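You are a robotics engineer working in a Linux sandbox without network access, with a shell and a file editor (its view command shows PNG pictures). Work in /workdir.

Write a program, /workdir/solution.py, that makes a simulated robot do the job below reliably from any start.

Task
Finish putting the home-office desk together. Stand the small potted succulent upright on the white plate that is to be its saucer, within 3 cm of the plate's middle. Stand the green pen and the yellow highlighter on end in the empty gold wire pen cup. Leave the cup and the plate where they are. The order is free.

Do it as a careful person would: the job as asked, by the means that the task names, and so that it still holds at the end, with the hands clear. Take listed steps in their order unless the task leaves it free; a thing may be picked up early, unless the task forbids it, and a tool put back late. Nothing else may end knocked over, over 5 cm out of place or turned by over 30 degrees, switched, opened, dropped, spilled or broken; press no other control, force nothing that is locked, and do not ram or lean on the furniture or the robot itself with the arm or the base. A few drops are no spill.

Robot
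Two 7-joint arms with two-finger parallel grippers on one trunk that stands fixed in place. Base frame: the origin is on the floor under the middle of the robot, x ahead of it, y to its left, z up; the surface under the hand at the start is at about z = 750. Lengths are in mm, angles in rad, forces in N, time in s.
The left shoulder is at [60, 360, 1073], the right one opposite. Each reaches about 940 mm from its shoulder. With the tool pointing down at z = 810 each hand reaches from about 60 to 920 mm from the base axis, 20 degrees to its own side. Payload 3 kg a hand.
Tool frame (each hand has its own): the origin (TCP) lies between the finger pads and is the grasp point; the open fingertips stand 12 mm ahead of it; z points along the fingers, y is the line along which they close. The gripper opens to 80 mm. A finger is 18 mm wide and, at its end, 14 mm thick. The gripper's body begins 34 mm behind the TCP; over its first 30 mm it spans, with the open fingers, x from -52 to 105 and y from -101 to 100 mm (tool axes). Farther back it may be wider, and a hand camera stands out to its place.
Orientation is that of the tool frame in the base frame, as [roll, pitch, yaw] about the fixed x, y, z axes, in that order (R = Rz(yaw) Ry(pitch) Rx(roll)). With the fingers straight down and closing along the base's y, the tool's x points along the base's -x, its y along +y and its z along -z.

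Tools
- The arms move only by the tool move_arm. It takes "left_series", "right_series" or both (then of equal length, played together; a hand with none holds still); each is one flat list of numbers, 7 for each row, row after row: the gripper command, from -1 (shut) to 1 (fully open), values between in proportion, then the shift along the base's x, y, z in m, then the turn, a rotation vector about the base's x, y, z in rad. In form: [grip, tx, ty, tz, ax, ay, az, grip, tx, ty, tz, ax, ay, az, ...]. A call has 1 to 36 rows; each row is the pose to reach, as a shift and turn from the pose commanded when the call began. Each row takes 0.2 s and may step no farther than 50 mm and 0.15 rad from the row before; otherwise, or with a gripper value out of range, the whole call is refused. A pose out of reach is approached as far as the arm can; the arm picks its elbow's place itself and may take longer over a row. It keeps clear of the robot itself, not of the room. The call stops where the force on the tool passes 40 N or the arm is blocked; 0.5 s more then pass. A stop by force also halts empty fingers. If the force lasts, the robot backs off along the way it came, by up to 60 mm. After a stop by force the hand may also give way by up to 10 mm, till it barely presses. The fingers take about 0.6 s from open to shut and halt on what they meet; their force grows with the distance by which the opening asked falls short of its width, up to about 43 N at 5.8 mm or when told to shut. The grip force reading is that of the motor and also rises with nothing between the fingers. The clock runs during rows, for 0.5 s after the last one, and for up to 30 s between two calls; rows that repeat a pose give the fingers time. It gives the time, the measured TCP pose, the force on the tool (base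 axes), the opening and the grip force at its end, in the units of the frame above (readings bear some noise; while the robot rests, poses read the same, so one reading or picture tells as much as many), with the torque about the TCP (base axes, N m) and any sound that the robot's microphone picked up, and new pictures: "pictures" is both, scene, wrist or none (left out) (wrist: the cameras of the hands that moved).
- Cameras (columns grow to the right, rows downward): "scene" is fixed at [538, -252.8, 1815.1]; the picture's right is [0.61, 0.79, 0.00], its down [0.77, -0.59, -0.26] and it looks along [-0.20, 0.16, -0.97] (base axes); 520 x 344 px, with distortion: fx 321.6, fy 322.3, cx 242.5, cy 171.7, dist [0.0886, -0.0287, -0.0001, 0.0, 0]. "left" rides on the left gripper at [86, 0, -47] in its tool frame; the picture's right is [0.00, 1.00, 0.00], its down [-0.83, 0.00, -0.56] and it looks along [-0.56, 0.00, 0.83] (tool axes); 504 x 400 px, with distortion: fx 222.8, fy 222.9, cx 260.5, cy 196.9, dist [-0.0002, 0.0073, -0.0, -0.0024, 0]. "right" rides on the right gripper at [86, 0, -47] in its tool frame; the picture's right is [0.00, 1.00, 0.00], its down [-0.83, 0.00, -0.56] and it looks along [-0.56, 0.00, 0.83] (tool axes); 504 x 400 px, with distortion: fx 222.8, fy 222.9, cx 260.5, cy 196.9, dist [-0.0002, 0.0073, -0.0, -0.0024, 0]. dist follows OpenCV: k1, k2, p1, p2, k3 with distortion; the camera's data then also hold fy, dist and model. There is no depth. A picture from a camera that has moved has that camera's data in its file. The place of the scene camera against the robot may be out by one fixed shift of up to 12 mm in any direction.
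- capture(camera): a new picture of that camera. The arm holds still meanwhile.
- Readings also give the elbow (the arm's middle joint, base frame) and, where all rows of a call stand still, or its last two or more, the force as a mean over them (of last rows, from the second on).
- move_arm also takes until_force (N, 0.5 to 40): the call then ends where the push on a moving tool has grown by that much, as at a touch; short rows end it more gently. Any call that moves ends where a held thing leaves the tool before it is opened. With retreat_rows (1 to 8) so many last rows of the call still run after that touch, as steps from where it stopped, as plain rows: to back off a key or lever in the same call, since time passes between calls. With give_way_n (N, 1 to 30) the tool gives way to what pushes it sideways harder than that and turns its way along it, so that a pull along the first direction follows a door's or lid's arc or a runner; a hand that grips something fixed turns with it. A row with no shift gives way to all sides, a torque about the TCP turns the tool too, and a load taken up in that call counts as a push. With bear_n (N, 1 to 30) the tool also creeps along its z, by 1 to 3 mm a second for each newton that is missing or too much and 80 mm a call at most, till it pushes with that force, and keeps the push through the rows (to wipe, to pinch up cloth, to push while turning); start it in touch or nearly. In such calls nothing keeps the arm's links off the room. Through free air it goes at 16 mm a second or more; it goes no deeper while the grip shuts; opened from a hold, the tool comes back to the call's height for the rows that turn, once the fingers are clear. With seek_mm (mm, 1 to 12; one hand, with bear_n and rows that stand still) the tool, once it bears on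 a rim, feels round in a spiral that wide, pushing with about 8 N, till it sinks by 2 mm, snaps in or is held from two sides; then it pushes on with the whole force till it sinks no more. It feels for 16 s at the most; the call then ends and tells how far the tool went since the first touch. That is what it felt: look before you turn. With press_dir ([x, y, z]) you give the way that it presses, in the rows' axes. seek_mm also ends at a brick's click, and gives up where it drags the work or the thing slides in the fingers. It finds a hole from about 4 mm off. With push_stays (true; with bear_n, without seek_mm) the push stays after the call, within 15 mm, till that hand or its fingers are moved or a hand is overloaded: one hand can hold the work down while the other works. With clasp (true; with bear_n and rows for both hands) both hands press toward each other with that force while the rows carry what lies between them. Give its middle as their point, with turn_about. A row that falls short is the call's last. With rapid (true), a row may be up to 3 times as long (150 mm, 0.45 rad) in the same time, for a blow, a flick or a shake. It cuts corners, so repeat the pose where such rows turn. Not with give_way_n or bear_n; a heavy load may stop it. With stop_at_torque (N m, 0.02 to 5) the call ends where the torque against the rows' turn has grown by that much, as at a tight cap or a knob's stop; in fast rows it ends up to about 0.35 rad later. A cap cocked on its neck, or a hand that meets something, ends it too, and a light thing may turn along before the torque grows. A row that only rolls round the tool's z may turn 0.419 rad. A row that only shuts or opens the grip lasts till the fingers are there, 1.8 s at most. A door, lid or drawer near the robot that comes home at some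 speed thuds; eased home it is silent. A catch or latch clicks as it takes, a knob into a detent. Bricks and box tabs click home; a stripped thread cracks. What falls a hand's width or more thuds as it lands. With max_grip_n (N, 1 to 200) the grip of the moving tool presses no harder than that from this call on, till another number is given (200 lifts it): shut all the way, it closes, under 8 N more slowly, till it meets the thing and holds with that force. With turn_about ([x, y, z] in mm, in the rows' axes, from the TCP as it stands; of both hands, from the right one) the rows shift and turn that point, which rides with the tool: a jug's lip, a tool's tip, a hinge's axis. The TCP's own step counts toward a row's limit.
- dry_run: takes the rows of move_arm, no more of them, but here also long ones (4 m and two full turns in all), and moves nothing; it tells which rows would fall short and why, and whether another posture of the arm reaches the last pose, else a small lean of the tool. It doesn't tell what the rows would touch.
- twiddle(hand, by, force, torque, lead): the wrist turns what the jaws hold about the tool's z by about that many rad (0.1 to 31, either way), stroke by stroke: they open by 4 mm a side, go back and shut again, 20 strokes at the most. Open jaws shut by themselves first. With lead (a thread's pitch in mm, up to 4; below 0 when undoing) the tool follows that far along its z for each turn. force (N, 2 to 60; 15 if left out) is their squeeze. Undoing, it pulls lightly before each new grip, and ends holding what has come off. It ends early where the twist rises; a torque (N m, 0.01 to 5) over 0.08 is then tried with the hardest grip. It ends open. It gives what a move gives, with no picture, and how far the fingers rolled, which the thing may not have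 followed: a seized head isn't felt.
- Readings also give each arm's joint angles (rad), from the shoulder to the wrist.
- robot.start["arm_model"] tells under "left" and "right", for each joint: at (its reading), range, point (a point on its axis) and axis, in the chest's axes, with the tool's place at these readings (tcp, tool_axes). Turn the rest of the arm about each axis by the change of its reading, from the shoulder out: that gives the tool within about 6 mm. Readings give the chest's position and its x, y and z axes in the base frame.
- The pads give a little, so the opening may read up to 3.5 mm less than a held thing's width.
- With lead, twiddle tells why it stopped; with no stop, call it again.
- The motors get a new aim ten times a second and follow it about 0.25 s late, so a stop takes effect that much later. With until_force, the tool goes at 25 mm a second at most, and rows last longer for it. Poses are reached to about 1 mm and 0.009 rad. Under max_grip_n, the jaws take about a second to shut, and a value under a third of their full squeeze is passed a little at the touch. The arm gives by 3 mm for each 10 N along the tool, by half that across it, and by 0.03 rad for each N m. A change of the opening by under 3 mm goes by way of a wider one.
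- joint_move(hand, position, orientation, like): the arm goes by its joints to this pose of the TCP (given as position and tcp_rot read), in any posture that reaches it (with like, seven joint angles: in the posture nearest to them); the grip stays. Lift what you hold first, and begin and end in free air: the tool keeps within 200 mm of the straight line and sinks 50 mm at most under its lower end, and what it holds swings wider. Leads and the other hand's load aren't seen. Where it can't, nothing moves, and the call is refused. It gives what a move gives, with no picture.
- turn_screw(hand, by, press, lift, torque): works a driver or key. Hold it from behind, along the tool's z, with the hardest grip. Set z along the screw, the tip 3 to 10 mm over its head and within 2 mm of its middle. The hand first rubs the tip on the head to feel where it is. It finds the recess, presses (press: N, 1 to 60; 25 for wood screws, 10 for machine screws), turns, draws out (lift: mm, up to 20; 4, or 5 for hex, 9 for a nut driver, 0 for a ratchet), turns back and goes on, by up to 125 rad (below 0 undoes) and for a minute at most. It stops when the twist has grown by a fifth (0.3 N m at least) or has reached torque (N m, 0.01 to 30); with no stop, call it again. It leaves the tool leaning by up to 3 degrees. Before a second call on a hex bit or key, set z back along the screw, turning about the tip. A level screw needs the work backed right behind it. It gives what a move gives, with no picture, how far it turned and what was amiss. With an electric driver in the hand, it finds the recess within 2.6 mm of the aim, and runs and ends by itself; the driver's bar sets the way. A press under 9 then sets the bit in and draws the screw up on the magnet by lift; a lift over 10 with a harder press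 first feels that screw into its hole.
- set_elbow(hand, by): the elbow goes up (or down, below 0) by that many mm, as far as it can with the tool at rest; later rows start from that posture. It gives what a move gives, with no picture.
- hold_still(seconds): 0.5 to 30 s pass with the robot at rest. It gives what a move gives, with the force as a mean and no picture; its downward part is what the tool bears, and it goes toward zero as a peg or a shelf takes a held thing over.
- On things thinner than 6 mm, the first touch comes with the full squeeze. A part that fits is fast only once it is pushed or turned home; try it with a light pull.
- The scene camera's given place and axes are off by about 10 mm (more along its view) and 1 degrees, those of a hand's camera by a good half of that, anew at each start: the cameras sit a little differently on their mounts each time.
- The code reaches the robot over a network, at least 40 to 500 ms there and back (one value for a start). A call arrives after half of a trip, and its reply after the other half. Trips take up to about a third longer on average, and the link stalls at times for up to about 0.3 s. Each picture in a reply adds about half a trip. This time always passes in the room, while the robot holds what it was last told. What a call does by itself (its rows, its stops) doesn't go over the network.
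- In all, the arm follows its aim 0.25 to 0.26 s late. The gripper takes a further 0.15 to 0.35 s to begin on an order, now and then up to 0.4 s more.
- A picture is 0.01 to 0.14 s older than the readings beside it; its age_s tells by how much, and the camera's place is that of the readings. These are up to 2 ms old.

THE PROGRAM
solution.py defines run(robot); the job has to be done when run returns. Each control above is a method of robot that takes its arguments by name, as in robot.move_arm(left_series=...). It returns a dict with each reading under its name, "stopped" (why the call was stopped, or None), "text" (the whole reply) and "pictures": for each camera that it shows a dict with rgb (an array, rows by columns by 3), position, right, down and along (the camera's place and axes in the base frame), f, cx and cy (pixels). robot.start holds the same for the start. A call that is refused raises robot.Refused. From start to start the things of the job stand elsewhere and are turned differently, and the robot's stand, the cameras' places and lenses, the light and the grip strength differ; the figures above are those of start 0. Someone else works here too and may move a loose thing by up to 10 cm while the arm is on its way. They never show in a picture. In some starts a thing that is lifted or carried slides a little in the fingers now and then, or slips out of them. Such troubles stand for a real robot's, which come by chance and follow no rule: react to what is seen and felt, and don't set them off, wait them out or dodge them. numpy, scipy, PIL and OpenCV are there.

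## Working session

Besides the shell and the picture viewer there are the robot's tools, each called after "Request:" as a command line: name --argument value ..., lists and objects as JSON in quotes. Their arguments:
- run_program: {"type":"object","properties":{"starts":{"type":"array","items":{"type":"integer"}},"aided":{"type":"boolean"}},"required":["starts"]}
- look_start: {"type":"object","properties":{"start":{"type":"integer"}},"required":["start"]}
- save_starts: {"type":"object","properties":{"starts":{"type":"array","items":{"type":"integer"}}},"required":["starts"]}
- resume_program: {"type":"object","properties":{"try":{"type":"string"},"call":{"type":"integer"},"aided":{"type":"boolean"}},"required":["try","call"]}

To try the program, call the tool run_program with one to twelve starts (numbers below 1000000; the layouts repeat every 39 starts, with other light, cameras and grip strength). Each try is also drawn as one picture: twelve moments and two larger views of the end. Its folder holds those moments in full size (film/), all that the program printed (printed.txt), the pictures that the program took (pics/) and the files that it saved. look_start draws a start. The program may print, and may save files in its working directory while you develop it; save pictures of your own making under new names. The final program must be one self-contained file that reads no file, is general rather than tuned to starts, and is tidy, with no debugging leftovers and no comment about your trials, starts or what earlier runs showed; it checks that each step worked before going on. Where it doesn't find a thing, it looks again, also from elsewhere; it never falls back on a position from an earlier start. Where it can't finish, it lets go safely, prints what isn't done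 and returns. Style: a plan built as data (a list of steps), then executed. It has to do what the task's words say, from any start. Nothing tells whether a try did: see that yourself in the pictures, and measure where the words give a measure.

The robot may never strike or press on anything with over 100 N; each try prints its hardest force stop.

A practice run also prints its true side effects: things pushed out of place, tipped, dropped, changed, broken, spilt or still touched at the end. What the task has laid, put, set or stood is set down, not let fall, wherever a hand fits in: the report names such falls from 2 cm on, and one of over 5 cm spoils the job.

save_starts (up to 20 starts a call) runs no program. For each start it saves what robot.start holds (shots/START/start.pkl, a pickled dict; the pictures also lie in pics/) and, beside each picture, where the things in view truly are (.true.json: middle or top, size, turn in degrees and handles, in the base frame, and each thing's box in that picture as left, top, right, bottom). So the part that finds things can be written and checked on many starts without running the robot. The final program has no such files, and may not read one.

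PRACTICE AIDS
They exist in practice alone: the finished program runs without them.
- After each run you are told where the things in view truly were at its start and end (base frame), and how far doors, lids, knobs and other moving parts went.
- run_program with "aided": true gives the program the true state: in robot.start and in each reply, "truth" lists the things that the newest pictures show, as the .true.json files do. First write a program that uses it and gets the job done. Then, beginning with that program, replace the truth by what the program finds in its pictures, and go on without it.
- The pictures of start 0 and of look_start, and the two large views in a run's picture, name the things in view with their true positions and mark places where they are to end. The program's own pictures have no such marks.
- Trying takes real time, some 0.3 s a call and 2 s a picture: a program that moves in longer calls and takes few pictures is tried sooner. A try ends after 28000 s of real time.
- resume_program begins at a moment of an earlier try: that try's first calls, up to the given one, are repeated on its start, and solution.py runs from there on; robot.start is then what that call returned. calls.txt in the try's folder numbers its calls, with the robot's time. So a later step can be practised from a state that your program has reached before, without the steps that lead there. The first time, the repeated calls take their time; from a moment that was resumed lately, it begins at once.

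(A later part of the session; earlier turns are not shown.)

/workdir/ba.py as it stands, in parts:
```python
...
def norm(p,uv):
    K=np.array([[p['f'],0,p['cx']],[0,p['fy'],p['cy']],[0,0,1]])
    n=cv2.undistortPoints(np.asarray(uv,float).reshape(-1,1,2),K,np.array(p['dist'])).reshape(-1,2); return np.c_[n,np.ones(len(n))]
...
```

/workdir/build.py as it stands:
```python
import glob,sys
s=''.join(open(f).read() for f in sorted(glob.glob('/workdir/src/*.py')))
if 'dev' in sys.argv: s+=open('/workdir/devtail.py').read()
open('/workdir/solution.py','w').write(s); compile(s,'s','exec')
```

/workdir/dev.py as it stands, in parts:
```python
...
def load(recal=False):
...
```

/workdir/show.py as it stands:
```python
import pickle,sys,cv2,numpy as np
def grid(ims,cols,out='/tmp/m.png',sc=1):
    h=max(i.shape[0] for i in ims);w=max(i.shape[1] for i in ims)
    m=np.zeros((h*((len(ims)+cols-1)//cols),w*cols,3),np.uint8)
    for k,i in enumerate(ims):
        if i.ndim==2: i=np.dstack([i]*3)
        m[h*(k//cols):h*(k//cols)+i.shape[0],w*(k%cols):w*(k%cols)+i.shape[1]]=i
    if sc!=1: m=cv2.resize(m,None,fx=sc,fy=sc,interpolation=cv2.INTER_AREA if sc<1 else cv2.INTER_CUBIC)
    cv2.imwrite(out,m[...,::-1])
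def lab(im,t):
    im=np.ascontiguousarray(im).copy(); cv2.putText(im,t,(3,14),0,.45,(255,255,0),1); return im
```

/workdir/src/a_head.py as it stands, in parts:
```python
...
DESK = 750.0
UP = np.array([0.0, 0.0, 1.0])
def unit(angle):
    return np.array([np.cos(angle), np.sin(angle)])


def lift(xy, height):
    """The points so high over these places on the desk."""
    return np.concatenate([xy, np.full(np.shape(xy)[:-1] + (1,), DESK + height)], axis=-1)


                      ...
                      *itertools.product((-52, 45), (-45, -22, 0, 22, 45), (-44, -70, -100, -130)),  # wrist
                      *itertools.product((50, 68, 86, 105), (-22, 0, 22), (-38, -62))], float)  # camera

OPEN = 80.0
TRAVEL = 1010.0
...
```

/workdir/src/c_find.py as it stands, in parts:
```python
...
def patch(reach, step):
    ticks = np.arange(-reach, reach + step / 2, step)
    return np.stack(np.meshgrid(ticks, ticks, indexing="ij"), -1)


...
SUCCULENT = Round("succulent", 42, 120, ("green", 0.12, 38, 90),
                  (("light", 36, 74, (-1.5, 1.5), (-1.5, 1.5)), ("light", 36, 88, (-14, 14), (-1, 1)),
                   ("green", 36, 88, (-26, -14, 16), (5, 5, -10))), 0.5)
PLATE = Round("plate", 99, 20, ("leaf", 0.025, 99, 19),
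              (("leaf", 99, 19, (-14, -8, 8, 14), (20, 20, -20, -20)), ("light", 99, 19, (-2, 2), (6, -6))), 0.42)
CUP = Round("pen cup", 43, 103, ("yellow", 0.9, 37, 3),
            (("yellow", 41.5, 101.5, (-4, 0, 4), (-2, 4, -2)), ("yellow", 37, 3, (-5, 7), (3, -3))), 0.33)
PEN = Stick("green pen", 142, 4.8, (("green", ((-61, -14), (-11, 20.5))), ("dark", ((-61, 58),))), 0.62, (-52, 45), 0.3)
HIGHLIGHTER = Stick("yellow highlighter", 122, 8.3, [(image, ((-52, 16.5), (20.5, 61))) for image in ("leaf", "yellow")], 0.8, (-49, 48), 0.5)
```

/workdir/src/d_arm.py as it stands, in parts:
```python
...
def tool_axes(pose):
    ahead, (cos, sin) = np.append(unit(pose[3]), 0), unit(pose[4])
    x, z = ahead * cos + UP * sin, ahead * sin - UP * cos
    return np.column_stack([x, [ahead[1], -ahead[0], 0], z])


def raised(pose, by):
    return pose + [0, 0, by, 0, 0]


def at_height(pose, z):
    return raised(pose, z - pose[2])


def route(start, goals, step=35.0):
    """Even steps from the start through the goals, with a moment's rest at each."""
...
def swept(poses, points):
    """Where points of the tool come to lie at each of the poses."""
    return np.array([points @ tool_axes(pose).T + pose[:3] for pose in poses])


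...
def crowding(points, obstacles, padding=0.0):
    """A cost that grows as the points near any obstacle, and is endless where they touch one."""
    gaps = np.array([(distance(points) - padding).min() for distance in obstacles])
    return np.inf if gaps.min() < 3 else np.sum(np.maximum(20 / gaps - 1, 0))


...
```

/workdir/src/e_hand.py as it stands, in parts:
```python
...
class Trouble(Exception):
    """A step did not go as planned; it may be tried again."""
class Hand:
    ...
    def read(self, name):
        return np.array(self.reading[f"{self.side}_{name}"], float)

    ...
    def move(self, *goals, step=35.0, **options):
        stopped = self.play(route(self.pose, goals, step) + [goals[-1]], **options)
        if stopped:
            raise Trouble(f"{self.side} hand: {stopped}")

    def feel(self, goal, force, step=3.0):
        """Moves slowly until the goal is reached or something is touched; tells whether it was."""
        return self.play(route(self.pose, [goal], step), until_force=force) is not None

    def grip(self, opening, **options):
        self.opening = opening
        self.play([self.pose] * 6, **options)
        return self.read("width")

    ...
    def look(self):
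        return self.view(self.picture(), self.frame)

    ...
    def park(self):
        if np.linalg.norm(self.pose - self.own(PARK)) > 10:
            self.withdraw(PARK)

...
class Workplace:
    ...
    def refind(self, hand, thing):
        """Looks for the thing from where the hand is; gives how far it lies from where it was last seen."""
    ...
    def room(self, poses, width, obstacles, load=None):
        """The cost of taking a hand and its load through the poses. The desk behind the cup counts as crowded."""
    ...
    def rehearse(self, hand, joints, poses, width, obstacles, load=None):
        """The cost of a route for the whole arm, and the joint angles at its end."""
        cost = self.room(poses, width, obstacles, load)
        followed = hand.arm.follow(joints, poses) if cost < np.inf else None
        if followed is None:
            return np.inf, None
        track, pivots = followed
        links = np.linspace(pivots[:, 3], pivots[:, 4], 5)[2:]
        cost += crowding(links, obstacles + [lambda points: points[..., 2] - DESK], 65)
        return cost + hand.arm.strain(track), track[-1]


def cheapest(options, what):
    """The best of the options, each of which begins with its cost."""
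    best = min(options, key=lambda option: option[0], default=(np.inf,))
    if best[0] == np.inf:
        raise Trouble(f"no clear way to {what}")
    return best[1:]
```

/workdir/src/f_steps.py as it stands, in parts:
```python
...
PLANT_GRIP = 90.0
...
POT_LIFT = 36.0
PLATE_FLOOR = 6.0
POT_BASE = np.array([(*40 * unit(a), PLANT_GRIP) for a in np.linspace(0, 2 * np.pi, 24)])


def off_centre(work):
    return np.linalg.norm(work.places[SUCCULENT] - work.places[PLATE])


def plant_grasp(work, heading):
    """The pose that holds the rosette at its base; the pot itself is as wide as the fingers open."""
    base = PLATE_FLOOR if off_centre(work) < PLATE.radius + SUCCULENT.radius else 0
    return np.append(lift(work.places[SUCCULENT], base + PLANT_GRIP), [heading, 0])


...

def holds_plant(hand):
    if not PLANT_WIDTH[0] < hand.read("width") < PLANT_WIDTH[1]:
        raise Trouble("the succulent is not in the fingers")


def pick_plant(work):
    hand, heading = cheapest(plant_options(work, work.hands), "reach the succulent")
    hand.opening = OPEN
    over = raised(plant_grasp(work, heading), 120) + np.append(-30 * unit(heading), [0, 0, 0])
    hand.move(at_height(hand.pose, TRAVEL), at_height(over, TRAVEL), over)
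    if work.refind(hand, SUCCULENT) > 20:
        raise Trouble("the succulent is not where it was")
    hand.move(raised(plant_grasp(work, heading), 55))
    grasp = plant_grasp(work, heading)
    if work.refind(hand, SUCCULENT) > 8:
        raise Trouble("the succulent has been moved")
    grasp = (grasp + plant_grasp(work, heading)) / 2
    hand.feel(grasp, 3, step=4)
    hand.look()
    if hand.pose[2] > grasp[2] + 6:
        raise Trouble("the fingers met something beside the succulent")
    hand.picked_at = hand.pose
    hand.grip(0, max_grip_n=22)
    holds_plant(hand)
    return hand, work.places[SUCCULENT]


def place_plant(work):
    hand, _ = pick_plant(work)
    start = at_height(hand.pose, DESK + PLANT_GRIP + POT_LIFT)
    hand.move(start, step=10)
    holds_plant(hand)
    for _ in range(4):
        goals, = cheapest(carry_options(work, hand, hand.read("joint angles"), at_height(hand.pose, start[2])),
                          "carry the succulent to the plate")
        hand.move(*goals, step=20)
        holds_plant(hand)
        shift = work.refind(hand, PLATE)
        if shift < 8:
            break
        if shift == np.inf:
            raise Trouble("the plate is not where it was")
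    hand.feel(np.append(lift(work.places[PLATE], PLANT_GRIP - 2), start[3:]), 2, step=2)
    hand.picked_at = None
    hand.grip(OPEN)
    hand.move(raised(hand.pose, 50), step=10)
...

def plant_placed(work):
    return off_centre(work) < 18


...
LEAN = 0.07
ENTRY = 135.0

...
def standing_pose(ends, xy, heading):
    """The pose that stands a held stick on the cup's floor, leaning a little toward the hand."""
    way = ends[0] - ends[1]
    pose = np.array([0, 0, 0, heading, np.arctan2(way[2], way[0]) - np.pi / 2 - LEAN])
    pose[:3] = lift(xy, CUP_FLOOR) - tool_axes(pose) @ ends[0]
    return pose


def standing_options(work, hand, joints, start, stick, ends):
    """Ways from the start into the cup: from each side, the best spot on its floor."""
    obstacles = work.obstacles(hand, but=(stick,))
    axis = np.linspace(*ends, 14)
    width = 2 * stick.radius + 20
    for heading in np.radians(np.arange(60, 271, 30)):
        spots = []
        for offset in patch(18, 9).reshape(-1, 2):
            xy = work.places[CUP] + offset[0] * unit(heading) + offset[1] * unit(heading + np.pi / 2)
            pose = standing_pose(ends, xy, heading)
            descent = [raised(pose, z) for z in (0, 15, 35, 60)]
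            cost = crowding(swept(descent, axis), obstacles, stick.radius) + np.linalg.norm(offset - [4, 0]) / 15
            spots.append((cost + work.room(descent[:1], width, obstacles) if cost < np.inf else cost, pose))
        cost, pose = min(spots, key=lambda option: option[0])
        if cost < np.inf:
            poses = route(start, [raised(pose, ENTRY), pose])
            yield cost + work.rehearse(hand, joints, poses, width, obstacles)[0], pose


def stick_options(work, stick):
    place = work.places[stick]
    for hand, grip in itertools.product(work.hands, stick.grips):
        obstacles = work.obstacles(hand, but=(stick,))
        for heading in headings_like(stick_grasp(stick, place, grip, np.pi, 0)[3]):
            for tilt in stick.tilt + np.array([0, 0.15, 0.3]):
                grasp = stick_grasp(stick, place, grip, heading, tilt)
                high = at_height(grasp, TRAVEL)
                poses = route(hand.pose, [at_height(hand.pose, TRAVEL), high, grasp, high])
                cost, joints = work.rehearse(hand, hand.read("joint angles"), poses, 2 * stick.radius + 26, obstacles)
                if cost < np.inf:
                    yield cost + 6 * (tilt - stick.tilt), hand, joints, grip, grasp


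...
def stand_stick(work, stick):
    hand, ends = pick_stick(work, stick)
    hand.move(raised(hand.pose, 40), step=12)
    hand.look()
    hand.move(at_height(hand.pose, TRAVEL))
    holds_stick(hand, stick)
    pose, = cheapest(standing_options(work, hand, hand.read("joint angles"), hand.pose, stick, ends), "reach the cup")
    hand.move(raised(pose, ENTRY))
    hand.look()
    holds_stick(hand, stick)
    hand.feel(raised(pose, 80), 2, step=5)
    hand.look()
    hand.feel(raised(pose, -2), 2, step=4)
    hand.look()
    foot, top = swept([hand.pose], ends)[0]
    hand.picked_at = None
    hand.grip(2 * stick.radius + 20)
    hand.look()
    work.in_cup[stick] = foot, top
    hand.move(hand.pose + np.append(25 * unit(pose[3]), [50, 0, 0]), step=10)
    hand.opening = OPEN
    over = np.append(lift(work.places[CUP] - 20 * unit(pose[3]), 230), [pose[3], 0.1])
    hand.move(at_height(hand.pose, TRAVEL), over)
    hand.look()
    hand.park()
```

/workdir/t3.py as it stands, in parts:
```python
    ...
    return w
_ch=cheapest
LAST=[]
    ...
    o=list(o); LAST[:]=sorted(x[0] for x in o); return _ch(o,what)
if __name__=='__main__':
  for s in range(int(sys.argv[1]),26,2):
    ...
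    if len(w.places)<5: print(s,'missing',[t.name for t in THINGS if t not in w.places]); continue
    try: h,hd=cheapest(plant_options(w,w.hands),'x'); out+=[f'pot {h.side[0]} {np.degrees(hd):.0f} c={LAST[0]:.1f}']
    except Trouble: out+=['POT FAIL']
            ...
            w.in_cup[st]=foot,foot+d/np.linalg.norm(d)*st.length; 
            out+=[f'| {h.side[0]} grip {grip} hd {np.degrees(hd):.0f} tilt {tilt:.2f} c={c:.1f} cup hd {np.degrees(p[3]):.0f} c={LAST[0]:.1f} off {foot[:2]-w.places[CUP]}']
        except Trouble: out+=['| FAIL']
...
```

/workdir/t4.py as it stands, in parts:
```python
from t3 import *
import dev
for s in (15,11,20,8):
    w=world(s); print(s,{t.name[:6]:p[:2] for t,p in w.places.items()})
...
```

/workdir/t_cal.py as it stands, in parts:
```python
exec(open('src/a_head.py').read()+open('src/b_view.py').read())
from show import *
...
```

```bash
cd /workdir; python - <<'E'
s=open('src/e_hand.py').read()
s=s.replace("""        links = np.linspace(pivots[:, 3], pivots[:, 4], 5)[2:]
""","""        links = np.hstack([np.linspace(pivots[:, 3], pivots[:, 4], 5, axis=1), swept(poses, WRIST)])
""")
open('src/e_hand.py','w').write(s)
s=open('src/a_head.py').read()
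s=s.replace("# camera\n","# camera\nWRIST = np.array([(0, 0, -170), (0, 0, -210)], float)\n")
open('src/a_head.py','w').write(s)
s=open('src/f_steps.py').read()
a=s.index("def plant_grasp"); b=s.index("def holds_plant")
s=s[:a]+'''def plant_grasp(work, heading, tilt):
    """The pose that holds the rosette at its base; the pot itself is as wide as the fingers open."""
    base = PLATE_FLOOR if off_centre(work) < PLATE.radius + SUCCULENT.radius else 0
    return np.append(lift(work.places[SUCCULENT], base + PLANT_GRIP + 8 * tilt), [heading, tilt])


def plant_view(grasp):
    """The pose from which the camera looks down on the succulent."""
    return np.append(grasp[:3] + np.append(-30 * unit(grasp[3]), 120), [grasp[3], 0])


def carry_options(work, hand, joints, start):
    """Low routes from the start to over the plate: straight, or round what stands between."""
    end = np.append(work.places[PLATE], start[2:])
    aside = np.append(np.cross((end - start)[:3], UP), [0, 0])
    obstacles = work.obstacles(hand, but=(SUCCULENT, PLATE))
    pot = np.array([(*40 * unit(a), -PLANT_GRIP) for a in np.linspace(0, 2 * np.pi, 24)]) @ tool_axes(start)
    for bend in (0, 0.2, -0.2, 0.4, -0.4):
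        goals = [(start + end) / 2 + bend * aside, end] if bend else [end]
        yield work.rehearse(hand, joints, route(start, goals), OPEN, obstacles, pot)[0] + 4 * abs(bend), goals


def plant_options(work):
    for hand, turn, tilt in itertools.product(work.hands, np.radians(np.arange(-90, 91, 30)), (0, 0.25)):
        grasp = plant_grasp(work, np.pi + turn, tilt)
        over = plant_view(grasp)
        poses = route(hand.pose, [at_height(hand.pose, TRAVEL), at_height(over, TRAVEL), over, raised(grasp, 55), grasp])
        obstacles = work.obstacles(hand, but=(SUCCULENT,))
        cost, joints = work.rehearse(hand, hand.read("joint angles"), poses, OPEN, obstacles)
        if cost < np.inf:
            cost += min(option[0] for option in carry_options(work, hand, joints, raised(grasp, POT_LIFT)))
            yield cost + abs(turn) + 8 * tilt, hand, grasp


'''+s[b:]
s=s.replace("POT_BASE = np.array([(*40 * unit(a), PLANT_GRIP) for a in np.linspace(0, 2 * np.pi, 24)])\n","")
a=s.index("def pick_plant"); b=s.index("def plant_placed")
s=s[:a]+'''def pick_plant(work):
    hand, grasp = cheapest(plant_options(work), "reach the succulent")
    hand.opening = OPEN
    hand.move(at_height(hand.pose, TRAVEL), at_height(plant_view(grasp), TRAVEL), plant_view(grasp))
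    if work.refind(hand, SUCCULENT) > 20:
        raise Trouble("the succulent is not where it was")
    grasp = plant_grasp(work, *grasp[3:])
    hand.move(raised(grasp, 55))
    if work.refind(hand, SUCCULENT) > 8:
        raise Trouble("the succulent has been moved")
    grasp = (grasp + plant_grasp(work, *grasp[3:])) / 2
    hand.feel(grasp, 3, step=4)
    hand.look()
    if hand.pose[2] > grasp[2] + 6:
        raise Trouble("the fingers met something beside the succulent")
    hand.picked_at = hand.pose
    hand.grip(0, max_grip_n=22)
    holds_plant(hand)
    return hand


def place_plant(work):
    hand = pick_plant(work)
    start = at_height(hand.pose, DESK + PLANT_GRIP + POT_LIFT)
    hand.move(start, step=10)
    holds_plant(hand)
    for _ in range(4):
        goals, = cheapest(carry_options(work, hand, hand.read("joint angles"), at_height(hand.pose, start[2])),
                          "carry the succulent to the plate")
        hand.move(*goals, step=20)
        holds_plant(hand)
        shift = work.refind(hand, PLATE)
        if shift < 8:
            break
        if shift == np.inf:
            raise Trouble("the plate is not where it was")
    down = np.append(lift(work.places[PLATE], PLANT_GRIP - 2), start[3:])
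    hand.feel(down, 2, step=2)
    hand.picked_at = None
    hand.grip(OPEN)
    hand.move(raised(hand.pose, 50), step=10)
    hand.move(plant_view(down))
    hand.look()
    hand.park()


'''+s[b:]
a=s.index("def standing_options"); b=s.index("def stick_options")
s=s[:a]+'''def standing_options(work, hand, joints, start, stick, ends):
    """Ways from the start into the cup: from each side, the best spot on or just over its floor."""
    obstacles = work.obstacles(hand, but=(stick,))
    axis = np.linspace(*ends, 14)
    width = 2 * stick.radius + RELEASE
    for heading in np.radians(np.arange(60, 271, 30)):
        spots = []
        for offset in patch(18, 6).reshape(-1, 2):
            xy = work.places[CUP] + offset[0] * unit(heading) + offset[1] * unit(heading + np.pi / 2)
            pose = standing_pose(ends, xy, heading)
            descent = swept([raised(pose, z) for z in (0, 20, 45)], axis)
            spots.append((crowding(descent, obstacles, stick.radius) + np.linalg.norm(offset) / 12, pose))
        spots = [(cost + gap / 2 + work.room([raised(pose, gap)], width, obstacles), raised(pose, gap))
                 for cost, pose in sorted(spots, key=lambda option: option[0])[:8] for gap in (0, 4, 8, 14)]
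        cost, pose = min(spots, key=lambda option: option[0])
        if cost < np.inf:
            joints_cost, _ = work.rehearse(hand, joints, route(start, [raised(pose, ENTRY), pose]), width, obstacles)
            yield cost + joints_cost, pose


'''+s[b:]
s=s.replace("ENTRY = 135.0","ENTRY = 150.0\nRELEASE = 12.0").replace("hand.grip(2 * stick.radius + 20)","hand.grip(2 * stick.radius + RELEASE)")
s=s.replace("hand.move(hand.pose + np.append(25 * unit(pose[3]), [50, 0, 0]), step=10)","hand.move(raised(hand.pose, 50), step=8)")
s=s.replace("hand.feel(raised(pose, -2), 2, step=4)","hand.feel(pose, 2, step=4)")
open('src/f_steps.py','w').write(s)
s=open('src/c_find.py').read()
s=s.replace("(-49, 48), 0.5","(-50, 50), 0.5").replace("(-52, 45), 0.3","(-51, 47), 0.3")
open('src/c_find.py','w').write(s)
s=open('t3.py').read()
s=s.replace("h,hd=cheapest(plant_options(w,w.hands),'x'); out+=[f'pot {h.side[0]} {np.degrees(hd):.0f} c=","h,g=cheapest(plant_options(w),'x'); out+=[f'pot {h.side[0]} {np.degrees(g[3]):.0f} {g[4]} c=")
s=s.replace("_ch=cheapest","import dev\n_ch=cheapest").replace("if __name__","dev.cheapest=cheapest\nif __name__").replace("off {foot[:2]-w.places[CUP]}","off {foot-lift(w.places[CUP],3)}")
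open('t3.py','w').write(s)
E
(python t3.py 0 > /tmp/a.txt &  python t3.py 1 > /tmp/b.txt; wait); cat /tmp/a.txt /tmp/b.txt | sed 's/grip //g;s/tilt //g;s/hd //g'
```

```text
0 pot r 180 0.25 c=4.6 | l 50 72 0.65 c=10.7 cup 120 c=7.6 off [ 3.  -5.2  0. ] | l -51 105 0.45 c=16.0 cup 210 c=13.0 off [-15.6  -9.    0. ] 5
2 pot l 180 0.0 c=1.0 | l -50 262 0.80 c=10.8 cup 90 c=7.2 off [ 0. -6.  0.] | r 47 281 0.30 c=14.8 cup 270 c=12.4 off [-18.  -6.   0.] 4
4 pot l 180 0.0 c=0.9 | l -50 252 0.50 c=9.3 cup 90 c=8.7 off [0. 0. 4.] | r -51 252 0.30 c=9.8 cup 270 c=8.3 off [-18.  -6.   0.] 4
6 pot r 180 0.0 c=1.3 | r -50 312 0.50 c=11.7 cup 270 c=7.8 off [0. 0. 4.] | l 47 40 0.30 c=11.0 cup 120 c=9.8 off [12.6 14.2  0. ] 4
8 pot r 180 0.25 c=5.0 | r -50 348 0.50 c=8.9 cup 270 c=7.3 off [0. 0. 4.] | l 47 233 0.45 c=15.8 cup 60 c=13.5 off [-12.6  14.2   0. ] 5
10 pot l 180 0.0 c=2.6 | l 50 151 0.50 c=8.8 cup 90 c=8.1 off [0. 0. 4.] | r 47 214 0.45 c=15.0 cup 270 c=12.8 off [-18.  -6.   0.] 5
12 pot l 180 0.0 c=0.8 | l -50 142 0.50 c=10.6 cup 90 c=7.1 off [0. 0. 4.] | r 47 266 0.30 c=13.0 cup 270 c=11.5 off [-18.  -6.   0.] 5
14 pot l 180 0.0 c=0.9 | l 50 251 0.80 c=14.2 cup 90 c=7.5 off [ 0. -6.  0.] | r 47 186 0.45 c=15.1 cup 270 c=13.2 off [-18.   0.   4.] 5
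16 pot r 180 0.0 c=0.7 | l 50 134 0.50 c=7.5 cup 90 c=7.1 off [0. 0. 4.] | r -51 247 0.30 c=9.2 cup 270 c=8.2 off [-18.  -6.   0.] 5
18 pot r 180 0.0 c=2.8 | l 50 176 0.50 c=8.8 cup 90 c=8.1 off [0. 0. 4.] | r -51 152 0.45 c=11.3 cup 270 c=9.7 off [-18.  -6.   0.] 5
20 pot r 180 0.25 c=6.7 | l 50 87 0.50 c=7.9 cup 90 c=7.1 off [0. 0. 4.] | l 47 83 0.30 c=18.7 cup 210 c=17.2 off [  3.8 -18.6   0. ] 5
22 pot r 180 0.0 c=3.4 | r -50 347 0.50 c=8.3 cup 270 c=7.1 off [0. 0. 4.] | l 47 192 0.30 c=13.6 cup 60 c=12.7 off [-12.6  14.2   0. ] 5
24 pot l 180 0.0 c=3.2 | l -50 264 0.65 c=14.9 cup 90 c=7.9 off [ 0. -6.  0.] | r -51 297 0.30 c=10.7 cup 270 c=9.0 off [-18.   0.   0.] 5
1 pot r 180 0.25 c=3.7 | l 50 232 0.50 c=16.6 cup 90 c=8.6 off [0. 0. 4.] | r -51 356 0.30 c=10.2 cup 270 c=7.9 off [-18.  -6.   0.] 5
3 pot l 180 0.0 c=0.9 | l 50 227 0.50 c=8.0 cup 90 c=7.5 off [0. 0. 4.] | r 47 276 0.30 c=12.7 cup 270 c=11.5 off [18. -6.  0.] 4
5 pot r 180 0.0 c=1.1 | l -50 177 0.50 c=8.2 cup 90 c=7.2 off [0. 0. 4.] | r -51 162 0.45 c=11.0 cup 270 c=9.5 off [18. -6.  0.] 4
7 pot r 180 0.0 c=1.1 | l 50 102 0.50 c=7.7 cup 90 c=7.1 off [0. 0. 4.] | r 47 123 0.45 c=18.7 cup 270 c=16.9 off [18. -6.  0.] 4
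9 pot r 180 0.0 c=2.2 | l 50 229 0.65 c=9.2 cup 90 c=7.7 off [ 0. -6.  0.] | r 47 353 0.30 c=14.1 cup 270 c=12.3 off [-18.  -6.   0.] 4
11 pot r 180 0.25 c=7.3 | r 50 381 0.50 c=8.9 cup 270 c=7.5 off [0. 0. 4.] | l -51 114 0.30 c=9.7 cup 90 c=8.2 off [-18.   6.   0.] 4
13 pot r 180 0.25 c=4.1 | l 50 322 0.80 c=12.8 cup 90 c=7.7 off [ 0. -6.  0.] | r 47 253 0.45 c=13.2 cup 270 c=10.5 off [-18.   0.   4.] 4
15 pot r 180 0.25 c=6.6 | l 50 291 0.80 c=14.0 cup 90 c=6.6 off [ 0. -6.  0.] | l 47 117 0.60 c=18.2 cup 60 c=14.8 off [-21.6  -1.4   8. ] 5
17 pot r 180 0.25 c=4.7 | l 50 54 0.65 c=9.6 cup 90 c=7.0 off [ 0. -6.  0.] | r 47 277 0.30 c=14.6 cup 270 c=12.4 off [-18.  -6.   0.] 4
19 missing ['green pen']
21 pot r 180 0.0 c=1.0 | l -50 222 0.50 c=12.8 cup 90 c=7.9 off [0. 0. 4.] | l 47 153 0.45 c=22.1 cup 60 c=20.6 off [ -3.8 -18.6   8. ] 5
23 missing ['pen cup']
25 pot r 180 0.25 c=6.1 | l -50 93 0.65 c=9.9 cup 90 c=7.3 off [ 0. -6.  0.] | r 47 207 0.30 c=16.7 cup 270 c=15.6 off [-18.  -6.   0.] 4
```

```bash
cd /workdir; python build.py dev
```

```text
(no output)
```

Request:
run_program --starts '[7]' --aided true

```text
start 7: the program ran to its end; ended at 447 s after 188 calls; force stops 0; side effects: potted succulent was let fall 3 cm into its place; picture: runs/007_start7/film.png
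truly, at the start (base frame, mm): potted succulent middle [503.0, -175.0, 810.0], turned -133.0 degrees; side plate middle [457.0, -495.0, 760.0], turned 158.0 degrees; pen middle [391.0, -22.0, 755.0], turned -57.0 degrees; pen cup top [600.0, 110.0, 753.0], turned -90.0 degrees; highlighter middle [512.0, 46.0, 758.0], turned -78.0 degrees; pen cup middle [600.0, 110.0, 801.0], turned -90.0 degrees; mug middle [720.0, -220.0, 797.0], turned -120.0 degrees; whiteboard eraser middle [710.0, -25.0, 764.0], turned -66.0 degrees; stapler arm middle [766.0, -411.0, 791.0], turned to -0.0 degrees (shut 0.0, open 9.0); mouse middle [760.0, 90.0, 766.0], turned -90.0 degrees
truly, at the end (base frame, mm): potted succulent middle [508.0, -171.0, 810.0], turned -130.0 degrees; side plate middle [457.0, -495.0, 760.0], turned 158.0 degrees; pen middle [584.0, 87.0, 824.0], turned 98.0 degrees; highlighter middle [591.0, 124.0, 814.0], turned 118.0 degrees; rubber stamp middle [650.0, -750.0, 789.0], turned -55.0 degrees; right desk drawer middle [500.0, -604.0, 654.0], slid to 0.0 (shut 0.0, open 320.0)
truly, parts that move: stapler arm turns from 0 (shut) to 9 (open) degrees: -0 at the start, -0 to -0 on the way, -0 at the end; number pad clear key slides from 0 (shut) to 2 (open) mm: -0 at the start, -0 to -0 on the way, -0 at the end; right arrow key slides from 0 (shut) to 2 (open) mm: -0 at the start, -0 to -0 on the way, -0 at the end; number pad plus key slides from 0 (shut) to 2 (open) mm: -0 at the start, -0 to -0 on the way, -0 at the end; number pad dot key slides from 0 (shut) to 2 (open) mm: -0 at the start, -0 to -0 on the way, -0 at the end; number pad zero key slides from 0 (shut) to 2 (open) mm: -0 at the start, -0 to -0 on the way, -0 at the end; down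 arrow key slides from 0 (shut) to 2 (open) mm: -0 at the start, -0 to -0 on the way, -0 at the end; up arrow key slides from 0 (shut) to 2 (open) mm: -0 at the start, -0 to -0 on the way, -0 at the end
5 -0.6] q [ 0.76  0.53  0.22  2.22 -0.81  0.76 -0.49] dq 0.01 
   look 47 pick_stick
398 r n=6 [363.8  20.5 765.9   5.3   0.4] err [ 0.  -0.1  0. ] w 11.0 F [ 0.4 -0.4 -0.5] q [ 0.76  0.53  0.22  2.22 -0.81  0.76 -0.49] dq 0.0 
400 r n=6 [363.8  20.4 805.9   5.3   0.4] err [-0.3 -1.   0.7] w 11.0 F [-0.1  0.6  0.6] q [ 0.73  0.42  0.26  2.26 -0.73  0.81 -0.57] dq 0.01 
   look 48 stand_stick
402 r n=8 [ 363.5   19.4 1010.     5.3    0.4] err [-1.1 -0.1 -2.2] w 11.0 F [ 0.9  0.1 -0.3] q [ 0.68  0.    0.35  2.23 -0.44  1.15 -0.89] dq 0.01 
407 r n=17 [ 580.3   80.8 1023.4    4.7   -1.2] err [0.5 1.1 0.8] w 11.0 F [0.5 0.3 0.1] q [ 0.25  0.36  0.32  1.96  1.55  0.84 -2.22] dq 0.02 
   look 49 stand_stick
411 r n=16 [580.3  80.8 953.4   4.7  -1.2] err [-0.4 -0.1  0.4] w 11.0 F [0.5 0.8 0.4] q [ 0.28  0.48  0.28  1.95  1.64  0.84 -2.37] dq 0.04 
   look 50 stand_stick
416 r n=22 [580.3  80.8 873.4   4.7  -1.2] err [1.5 0.1 1.2] w 11.0 F [-0.2  0.5  0.5] q [ 0.28  0.65  0.28  1.89  1.69  0.84 -2.51] dq 0.01 stopped in row 22 (right hand): the force on the tool changed by as much as was asked; the commanded pose now lies on the row's line, as far along as the tool got
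   look 51 stand_stick
418 r n=6 [581.8  80.9 874.6   4.7  -1.2] err [0. 0. 0.] w 22.1 F [ 0.1 -0.8  0.7] q [ 0.28  0.65  0.28  1.89  1.69  0.84 -2.51] dq 0.0 
   look 52 stand_stick
421 r n=9 [581.8  80.9 924.6   4.7  -1.2] err [-0.3  0.1  0.1] w 22.1 F [ 0.2 -0.7  0.5] q [ 0.28  0.54  0.29  1.93  1.66  0.84 -2.42] dq 0.0 
425 r n=17 [598.3 132.4 980.    4.7   0.1] err [ 0.6  0.1 -0.6] w 80.0 F [-0.5  0.4  0.4] q [ 0.86  0.72 -0.15  1.23  0.02  1.26 -0.84] dq 0.01 
   look 53 stand_stick
431 r n=26 [ 400.  -600.  1080.     3.1    0. ] err [-0.9 -0.8  0.7] w 80.0 F [-0.1 -0.3  1.1] q [ 0.2  -0.56 -0.73  2.45 -0.4   1.15 -0.29] dq 0.01 
435 l n=16 [ 520.   235.  1080.     3.1    0.4] err [-0.3 -0.5  1. ] w 80.1 F [ 0.2  0.4 -0.2] q [ 0.33  0.05 -0.1   1.93  0.1   1.59  0.2 ] dq 0.03 
   look 54 survey
438 l n=15 [ 400.   600.  1080.     3.1    0. ] err [-1.9  1.1 -0.3] w 80.1 F [-0.3  0.8 -0.2] q [-0.02 -0.48 -0.55  2.46 -0.28  1.11 -0.4 ] dq 0.01 
443 r n=16 [ 520.  -235.  1080.     3.1    0.4] err [ 1.   1.7 -0.9] w 80.0 F [-0.2 -0.5  0. ] q [ 0.54  0.06 -0.33  1.93  0.11  1.59  0.19] dq 0.03 
   look 55 survey
447 r n=16 [ 400.  -600.  1080.     3.1    0. ] err [-1.8 -1.1  1.1] w 80.0 F [ 0.  -0.2 -0.3] q [ 0.19 -0.56 -0.73  2.45 -0.39  1.16 -0.29] dq 0.02 
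done: stand the pen in the cup
real 501
```

```bash
cd /workdir; sed -n 9,75p runs/007_start7/printed.txt | cut -c1-230 | sed 's/ q \[[^]]*\]//'
```

```text
28 l n=15 [ 400.   600.  1080.     3.1    0. ] err [-1.6  0.9 -1.1] w 80.2 F [-0.1  0.4  0.9] dq 0.0 
34 r n=16 [ 520.  -235.  1080.     3.1    0.4] err [-2.9  1.  -0.4] w 80.1 F [0.8 0.3 0.3] dq 0.01 
   look 1 survey
37 r n=15 [ 400.  -600.  1080.     3.1    0. ] err [1.6 0.3 0.5] w 80.1 F [-0.6  0.4  0.5] dq 0.01 
45 r n=22 [ 530.3 -176.5  960.     3.1    0. ] err [1.1 0.  0.3] w 80.1 F [ 0.1 -0.4  0.6] dq 0.01 
   look 2 refind_re
   refind succulent [ 501.16 -175.72] 1.2
47 r n=5 [ 501.2 -175.7  895.     3.1    0. ] err [-1.7  0.3  0. ] w 80.1 F [ 0.8 -0.6  0.1] dq 0.01 
   look 3 refind_re
   refind succulent [ 503.01 -174.33] 2.3
50 r n=15 [ 502.1 -175.   840.     3.1    0. ] err [ 0.2 -0.2 -0.3] w 80.1 F [0.4 0.6 0.6] dq 0.01 
   look 4 pick_plant
52 r n=6 [ 502.3 -175.2  839.7    3.1    0. ] err [0.1 0.1 0.3] w 69.2 F [-0.6 -0.1  2.8] dq 0.01 
54 r n=6 [ 502.4 -175.1  876.     3.1    0. ] err [-0.1  0.1 -1.1] w 69.2 F [-0.3 -0.3 -1.9] dq 0.01 
59 r n=19 [ 452.  -500.   876.     3.1    0. ] err [ 0.5 -0.5  0.6] w 69.2 F [ 0.6  0.2 -3.1] dq 0.01 
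   look 5 refind_re
   refind plate [ 452.01 -500.04] inf
stand the succulent on the plate: the plate is not where it was
61 l n=6 [ 398.4  600.9 1078.9    3.1    0. ] err [ 0.1 -0.2  0. ] w 80.2 F [ 0.1 -0.3 -0.3] dq 0.0 
64 r n=13 [ 502.3 -175.2  879.7    3.1    0. ] err [ 1.5  0.7 -1.2] w 69.2 F [-0.2 -0.1 -2.9] dq 0.01 
66 r n=2 [ 502.3 -175.2  869.7    3.1    0. ] err [-0.8  0.1  0.6] w 69.2 F [-0.3  0.2 -2.6] dq 0.0 
69 r n=12 [ 502.3 -175.2  839.7    3.1    0. ] err [-1.2 -1.5  1.2] w 69.2 F [-0.8  0.7 -3.2] dq 0.01 
71 r n=6 [ 501.1 -176.7  840.9    3.1    0. ] err [ 0.2  0.1 -0.3] w 80.1 F [-0.3  0.1 -0.3] dq 0.0 
76 r n=21 [ 400.  -600.  1080.     3.1    0. ] err [ 0.4  0.4 -2.3] w 80.1 F [-0.8 -0.1  1. ] dq 0.03 
80 l n=16 [ 520.   235.  1080.     3.1    0.4] err [ 1.4 -2.1  0.8] w 80.2 F [-0.1 -0.3  0.3] dq 0.01 
   look 6 survey
84 l n=16 [ 400.   600.  1080.     3.1    0. ] err [-2.4  0.7 -0.4] w 80.2 F [-0.5  0.2  0.1] dq 0.01 
89 r n=15 [ 520.  -235.  1080.     3.1    0.4] err [0.9 0.9 3.2] w 80.1 F [0.6 0.4 0.1] dq 0.01 
   look 7 survey
93 r n=16 [ 400.  -600.  1080.     3.1    0. ] err [-1.3 -1.   0.9] w 80.1 F [ 0.1 -0.6  0.2] dq 0.01 
101 r n=22 [ 529.  -178.4  960.     3.1    0. ] err [ 0.7  0.5 -1.4] w 80.1 F [-0.1  0.  -0.4] dq 0.01 
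   look 8 refind_re
   refind succulent [ 499.37 -176.88] 1.5
103 r n=5 [ 499.4 -176.9  895.     3.1    0. ] err [-0.1  0.7 -0.4] w 80.1 F [0.3 0.6 0.2] dq 0.02 
   look 9 refind_re
   refind succulent [ 500.64 -175.97] 1.6
106 r n=15 [ 500.  -176.4  840.     3.1    0. ] err [-0.5 -0.8 -0.8] w 80.1 F [-1.1 -0.1 -0.1] dq 0.01 
   look 10 pick_plant
109 r n=6 [ 499.5 -177.2  839.2    3.1   -0. ] err [0.1 0.1 0.1] w 69.7 F [0.2 0.  0.1] dq 0.01 
111 r n=6 [ 499.6 -177.1  876.     3.1    0. ] err [0.6 1.9 4.6] w 25.0 F [0.2 1.6 5.5] dq 0.01 stopped in row 6 (right hand): the held thing left the tool; the commanded pose is now t
stand the succulent on the plate: right hand: stopped in row 6 (right hand): the held thing left the tool; the commanded pose is now the measured one
113 l n=6 [ 397.6  600.7 1079.6    3.1   -0. ] err [0.6 0.5 0.7] w 80.2 F [ 0.7 -0.3 -0.3] dq 0.01 
114 r n=4 [ 499.5 -177.2  880.6    3.1   -0. ] err [0.5 0.4 1.9] w 0.0 F [ 0.4  2.6 10.8] dq 0.0 
116 r n=3 [ 499.5 -177.2  869.2    3.1   -0. ] err [ 0.2 -0.4 13. ] w 0.0 F [-1.2  0.5  1. ] dq 0.03 stopped in row 2 (right hand): the force on the tool changed by as much as was aske
116 r n=16 [ 499.5 -177.2  839.2    3.1   -0. ] err [-0.3 -0.7 43.1] w 0.0 F [ 0.2 -0.2  0.1] dq 0.12 stopped in row 2 (right hand): the force on the tool changed by as much as was ask
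118 r n=6 [ 499.2 -177.9  882.3    3.1    0. ] err [ 1.5 -1.9  2.9] w 24.6 F [-0.9 -0.5  5.1] dq 0.01 
123 r n=20 [ 400.  -600.  1080.     3.1    0. ] err [-2.9  0.3 -2.4] w 24.9 F [ 0.5 -0.9  0.1] dq 0.01 
127 l n=16 [ 520.   235.  1080.     3.1    0.4] err [-0.8  0.3 -0.1] w 80.2 F [-0.6 -0.4  0.1] dq 0.03 
   look 11 survey
131 l n=15 [ 400.   600.  1080.     3.1    0. ] err [ 0.8 -0.7 -3. ] w 80.2 F [ 0.2  0.3 -0.3] dq 0.02 
136 r n=15 [ 520.  -235.  1080.     3.1    0.4] err [ 1.8  1.8 -1. ] w 80.2 F [-0.7  0.2  0.5] dq 0.01 
   look 12 survey
140 r n=16 [ 400.  -600.  1080.     3.1    0. ] err [-1.3 -2.5 -0.7] w 80.2 F [-0.3 -0.1  0.6] dq 0.02 
148 r n=21 [ 535.4 -174.7  960.     3.1    0. ] err [0.3 0.8 0.2] w 80.2 F [-0.1  0.2  0.2] dq 0.02 
   look 13 refind_re
   refind succulent [ 506.33 -172.71] 2.1
150 r n=5 [ 506.3 -172.7  895.     3.1    0. ] err [ 0.3 -0.6  1.1] w 80.2 F [ 0.  -0.5  0.9] dq 0.0 
   look 14 refind_re
   refind succulent [ 507.84 -172.23] 1.6
154 r n=16 [ 507.1 -172.5  840.     3.1    0. ] err [-0.4  1.5  0.8] w 80.2 F [-0.7 -0.3  0.5] dq 0.0 
   look 15 pick_plant
156 r n=6 [ 506.7 -171.   840.8    3.1    0. ] err [0.1 0.  0.3] w 69.2 F [-0.3 -1.1  2.6] dq 0.0 
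158 r n=6 [ 506.8 -171.   876.     3.1    0. ] err [ 0.2 -0.8 -0.3] w 69.2 F [ 0.1  0.  -1.6] dq 0.0 
162 r n=19 [ 452.7 -499.8  876.     3.1    0. ] err [1.3 1.4 0.1] w 69.2 F [-0.1 -0.3 -1.8] dq 0.0 
   look 16 refind_re
   refind plate [ 452.71 -499.84] inf
stand the succulent on the plate: the plate is not where it was
```

View /workdir/runs/007_start7/film.png

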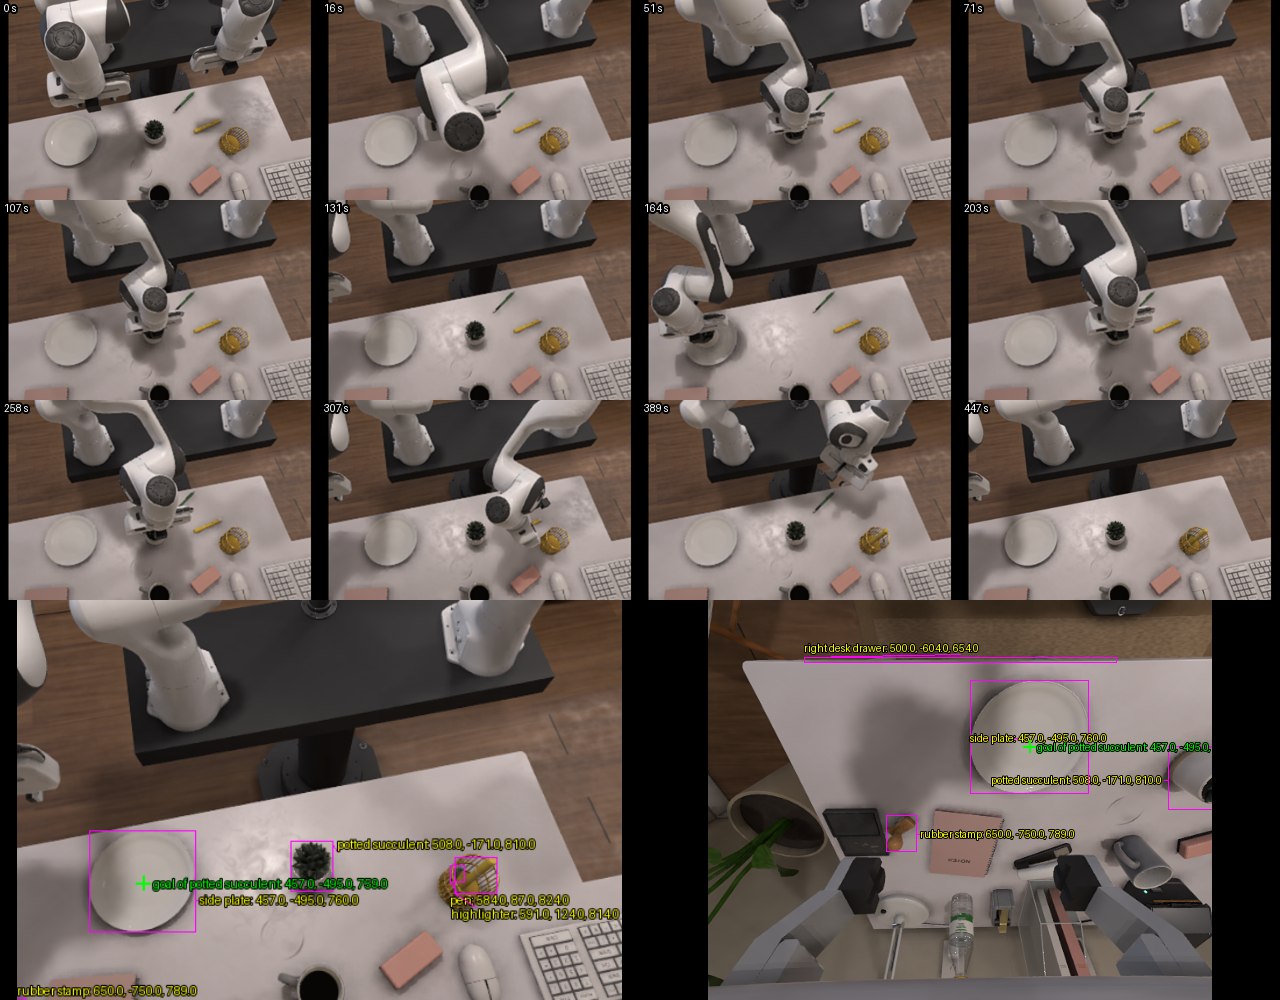

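```bash
cd /workdir; cat >> dev.py <<'E'
def L(run): return pickle.load(open(glob.glob(f'runs/{run}*/log.pkl')[0],'rb'))
def shw(log,idx,cols=3,sc=1): grid([lab(log[i]['pic']['rgb'],f"{i} {log[i]['tag']} {log[i]['hand']}") for i in idx],cols,sc=sc)
E
python - <<'E'
from dev import *
l=L('007'); print([(i,e['tag']) for i,e in enumerate(l) if i>30])
shw(l,[4,5,38,39,40,41,42,47,48,49,51,53],3)
E
grep -n "left the\|stand the" runs/007_start7/printed.txt | cut -c1-150
```

```text
[(31, 'refind_re'), (32, 'refind_re'), (33, 'pick_stick'), (34, 'stand_stick'), (35, 'stand_stick'), (36, 'stand_stick'), (37, 'stand_stick'), (38, 'stand_stick'), (39, 'stand_stick'), (40, 'survey'), (41, 'survey'), (42, 'survey'), (43, 'survey'), (44, 'refind_re'), (45, 'refind_re'), (46, 'refind_re'), (47, 'pick_stick'), (48, 'stand_stick'), (49, 'stand_stick'), (50, 'stand_stick'), (51, 'stand_stick'), (52, 'stand_stick'), (53, 'stand_stick'), (54, 'survey'), (55, 'survey')]
26:stand the succulent on the plate: the plate is not where it was
48:111 r n=6 [ 499.6 -177.1  876.     3.1    0. ] err [0.6 1.9 4.6] w 25.0 F [0.2 1.6 5.5] q [ 0.22  0.13  0.17  2.48 -0.04  0.52  0.42] dq 0.01 stopp
49:stand the succulent on the plate: right hand: stopped in row 6 (right hand): the held thing left the tool; the commanded pose is now the measured o
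75:stand the succulent on the plate: the plate is not where it was
101:stand the succulent on the plate: the plate is not where it was
123:268 r n=6 [ 507.7 -171.8  876.     3.1    0. ] err [0.5 0.9 1.8] w 31.7 F [-1.7 -1.1  9.8] q [ 0.26  0.16  0.13  2.45 -0.04  0.53  0.43] dq 0.01 s
124:stand the succulent on the plate: right hand: stopped in row 6 (right hand): the held thing left the tool; the commanded pose is now the measured 
131:not done: stand the succulent on the plate
171:done: stand the highlighter in the cup
211:done: stand the pen in the cup
```

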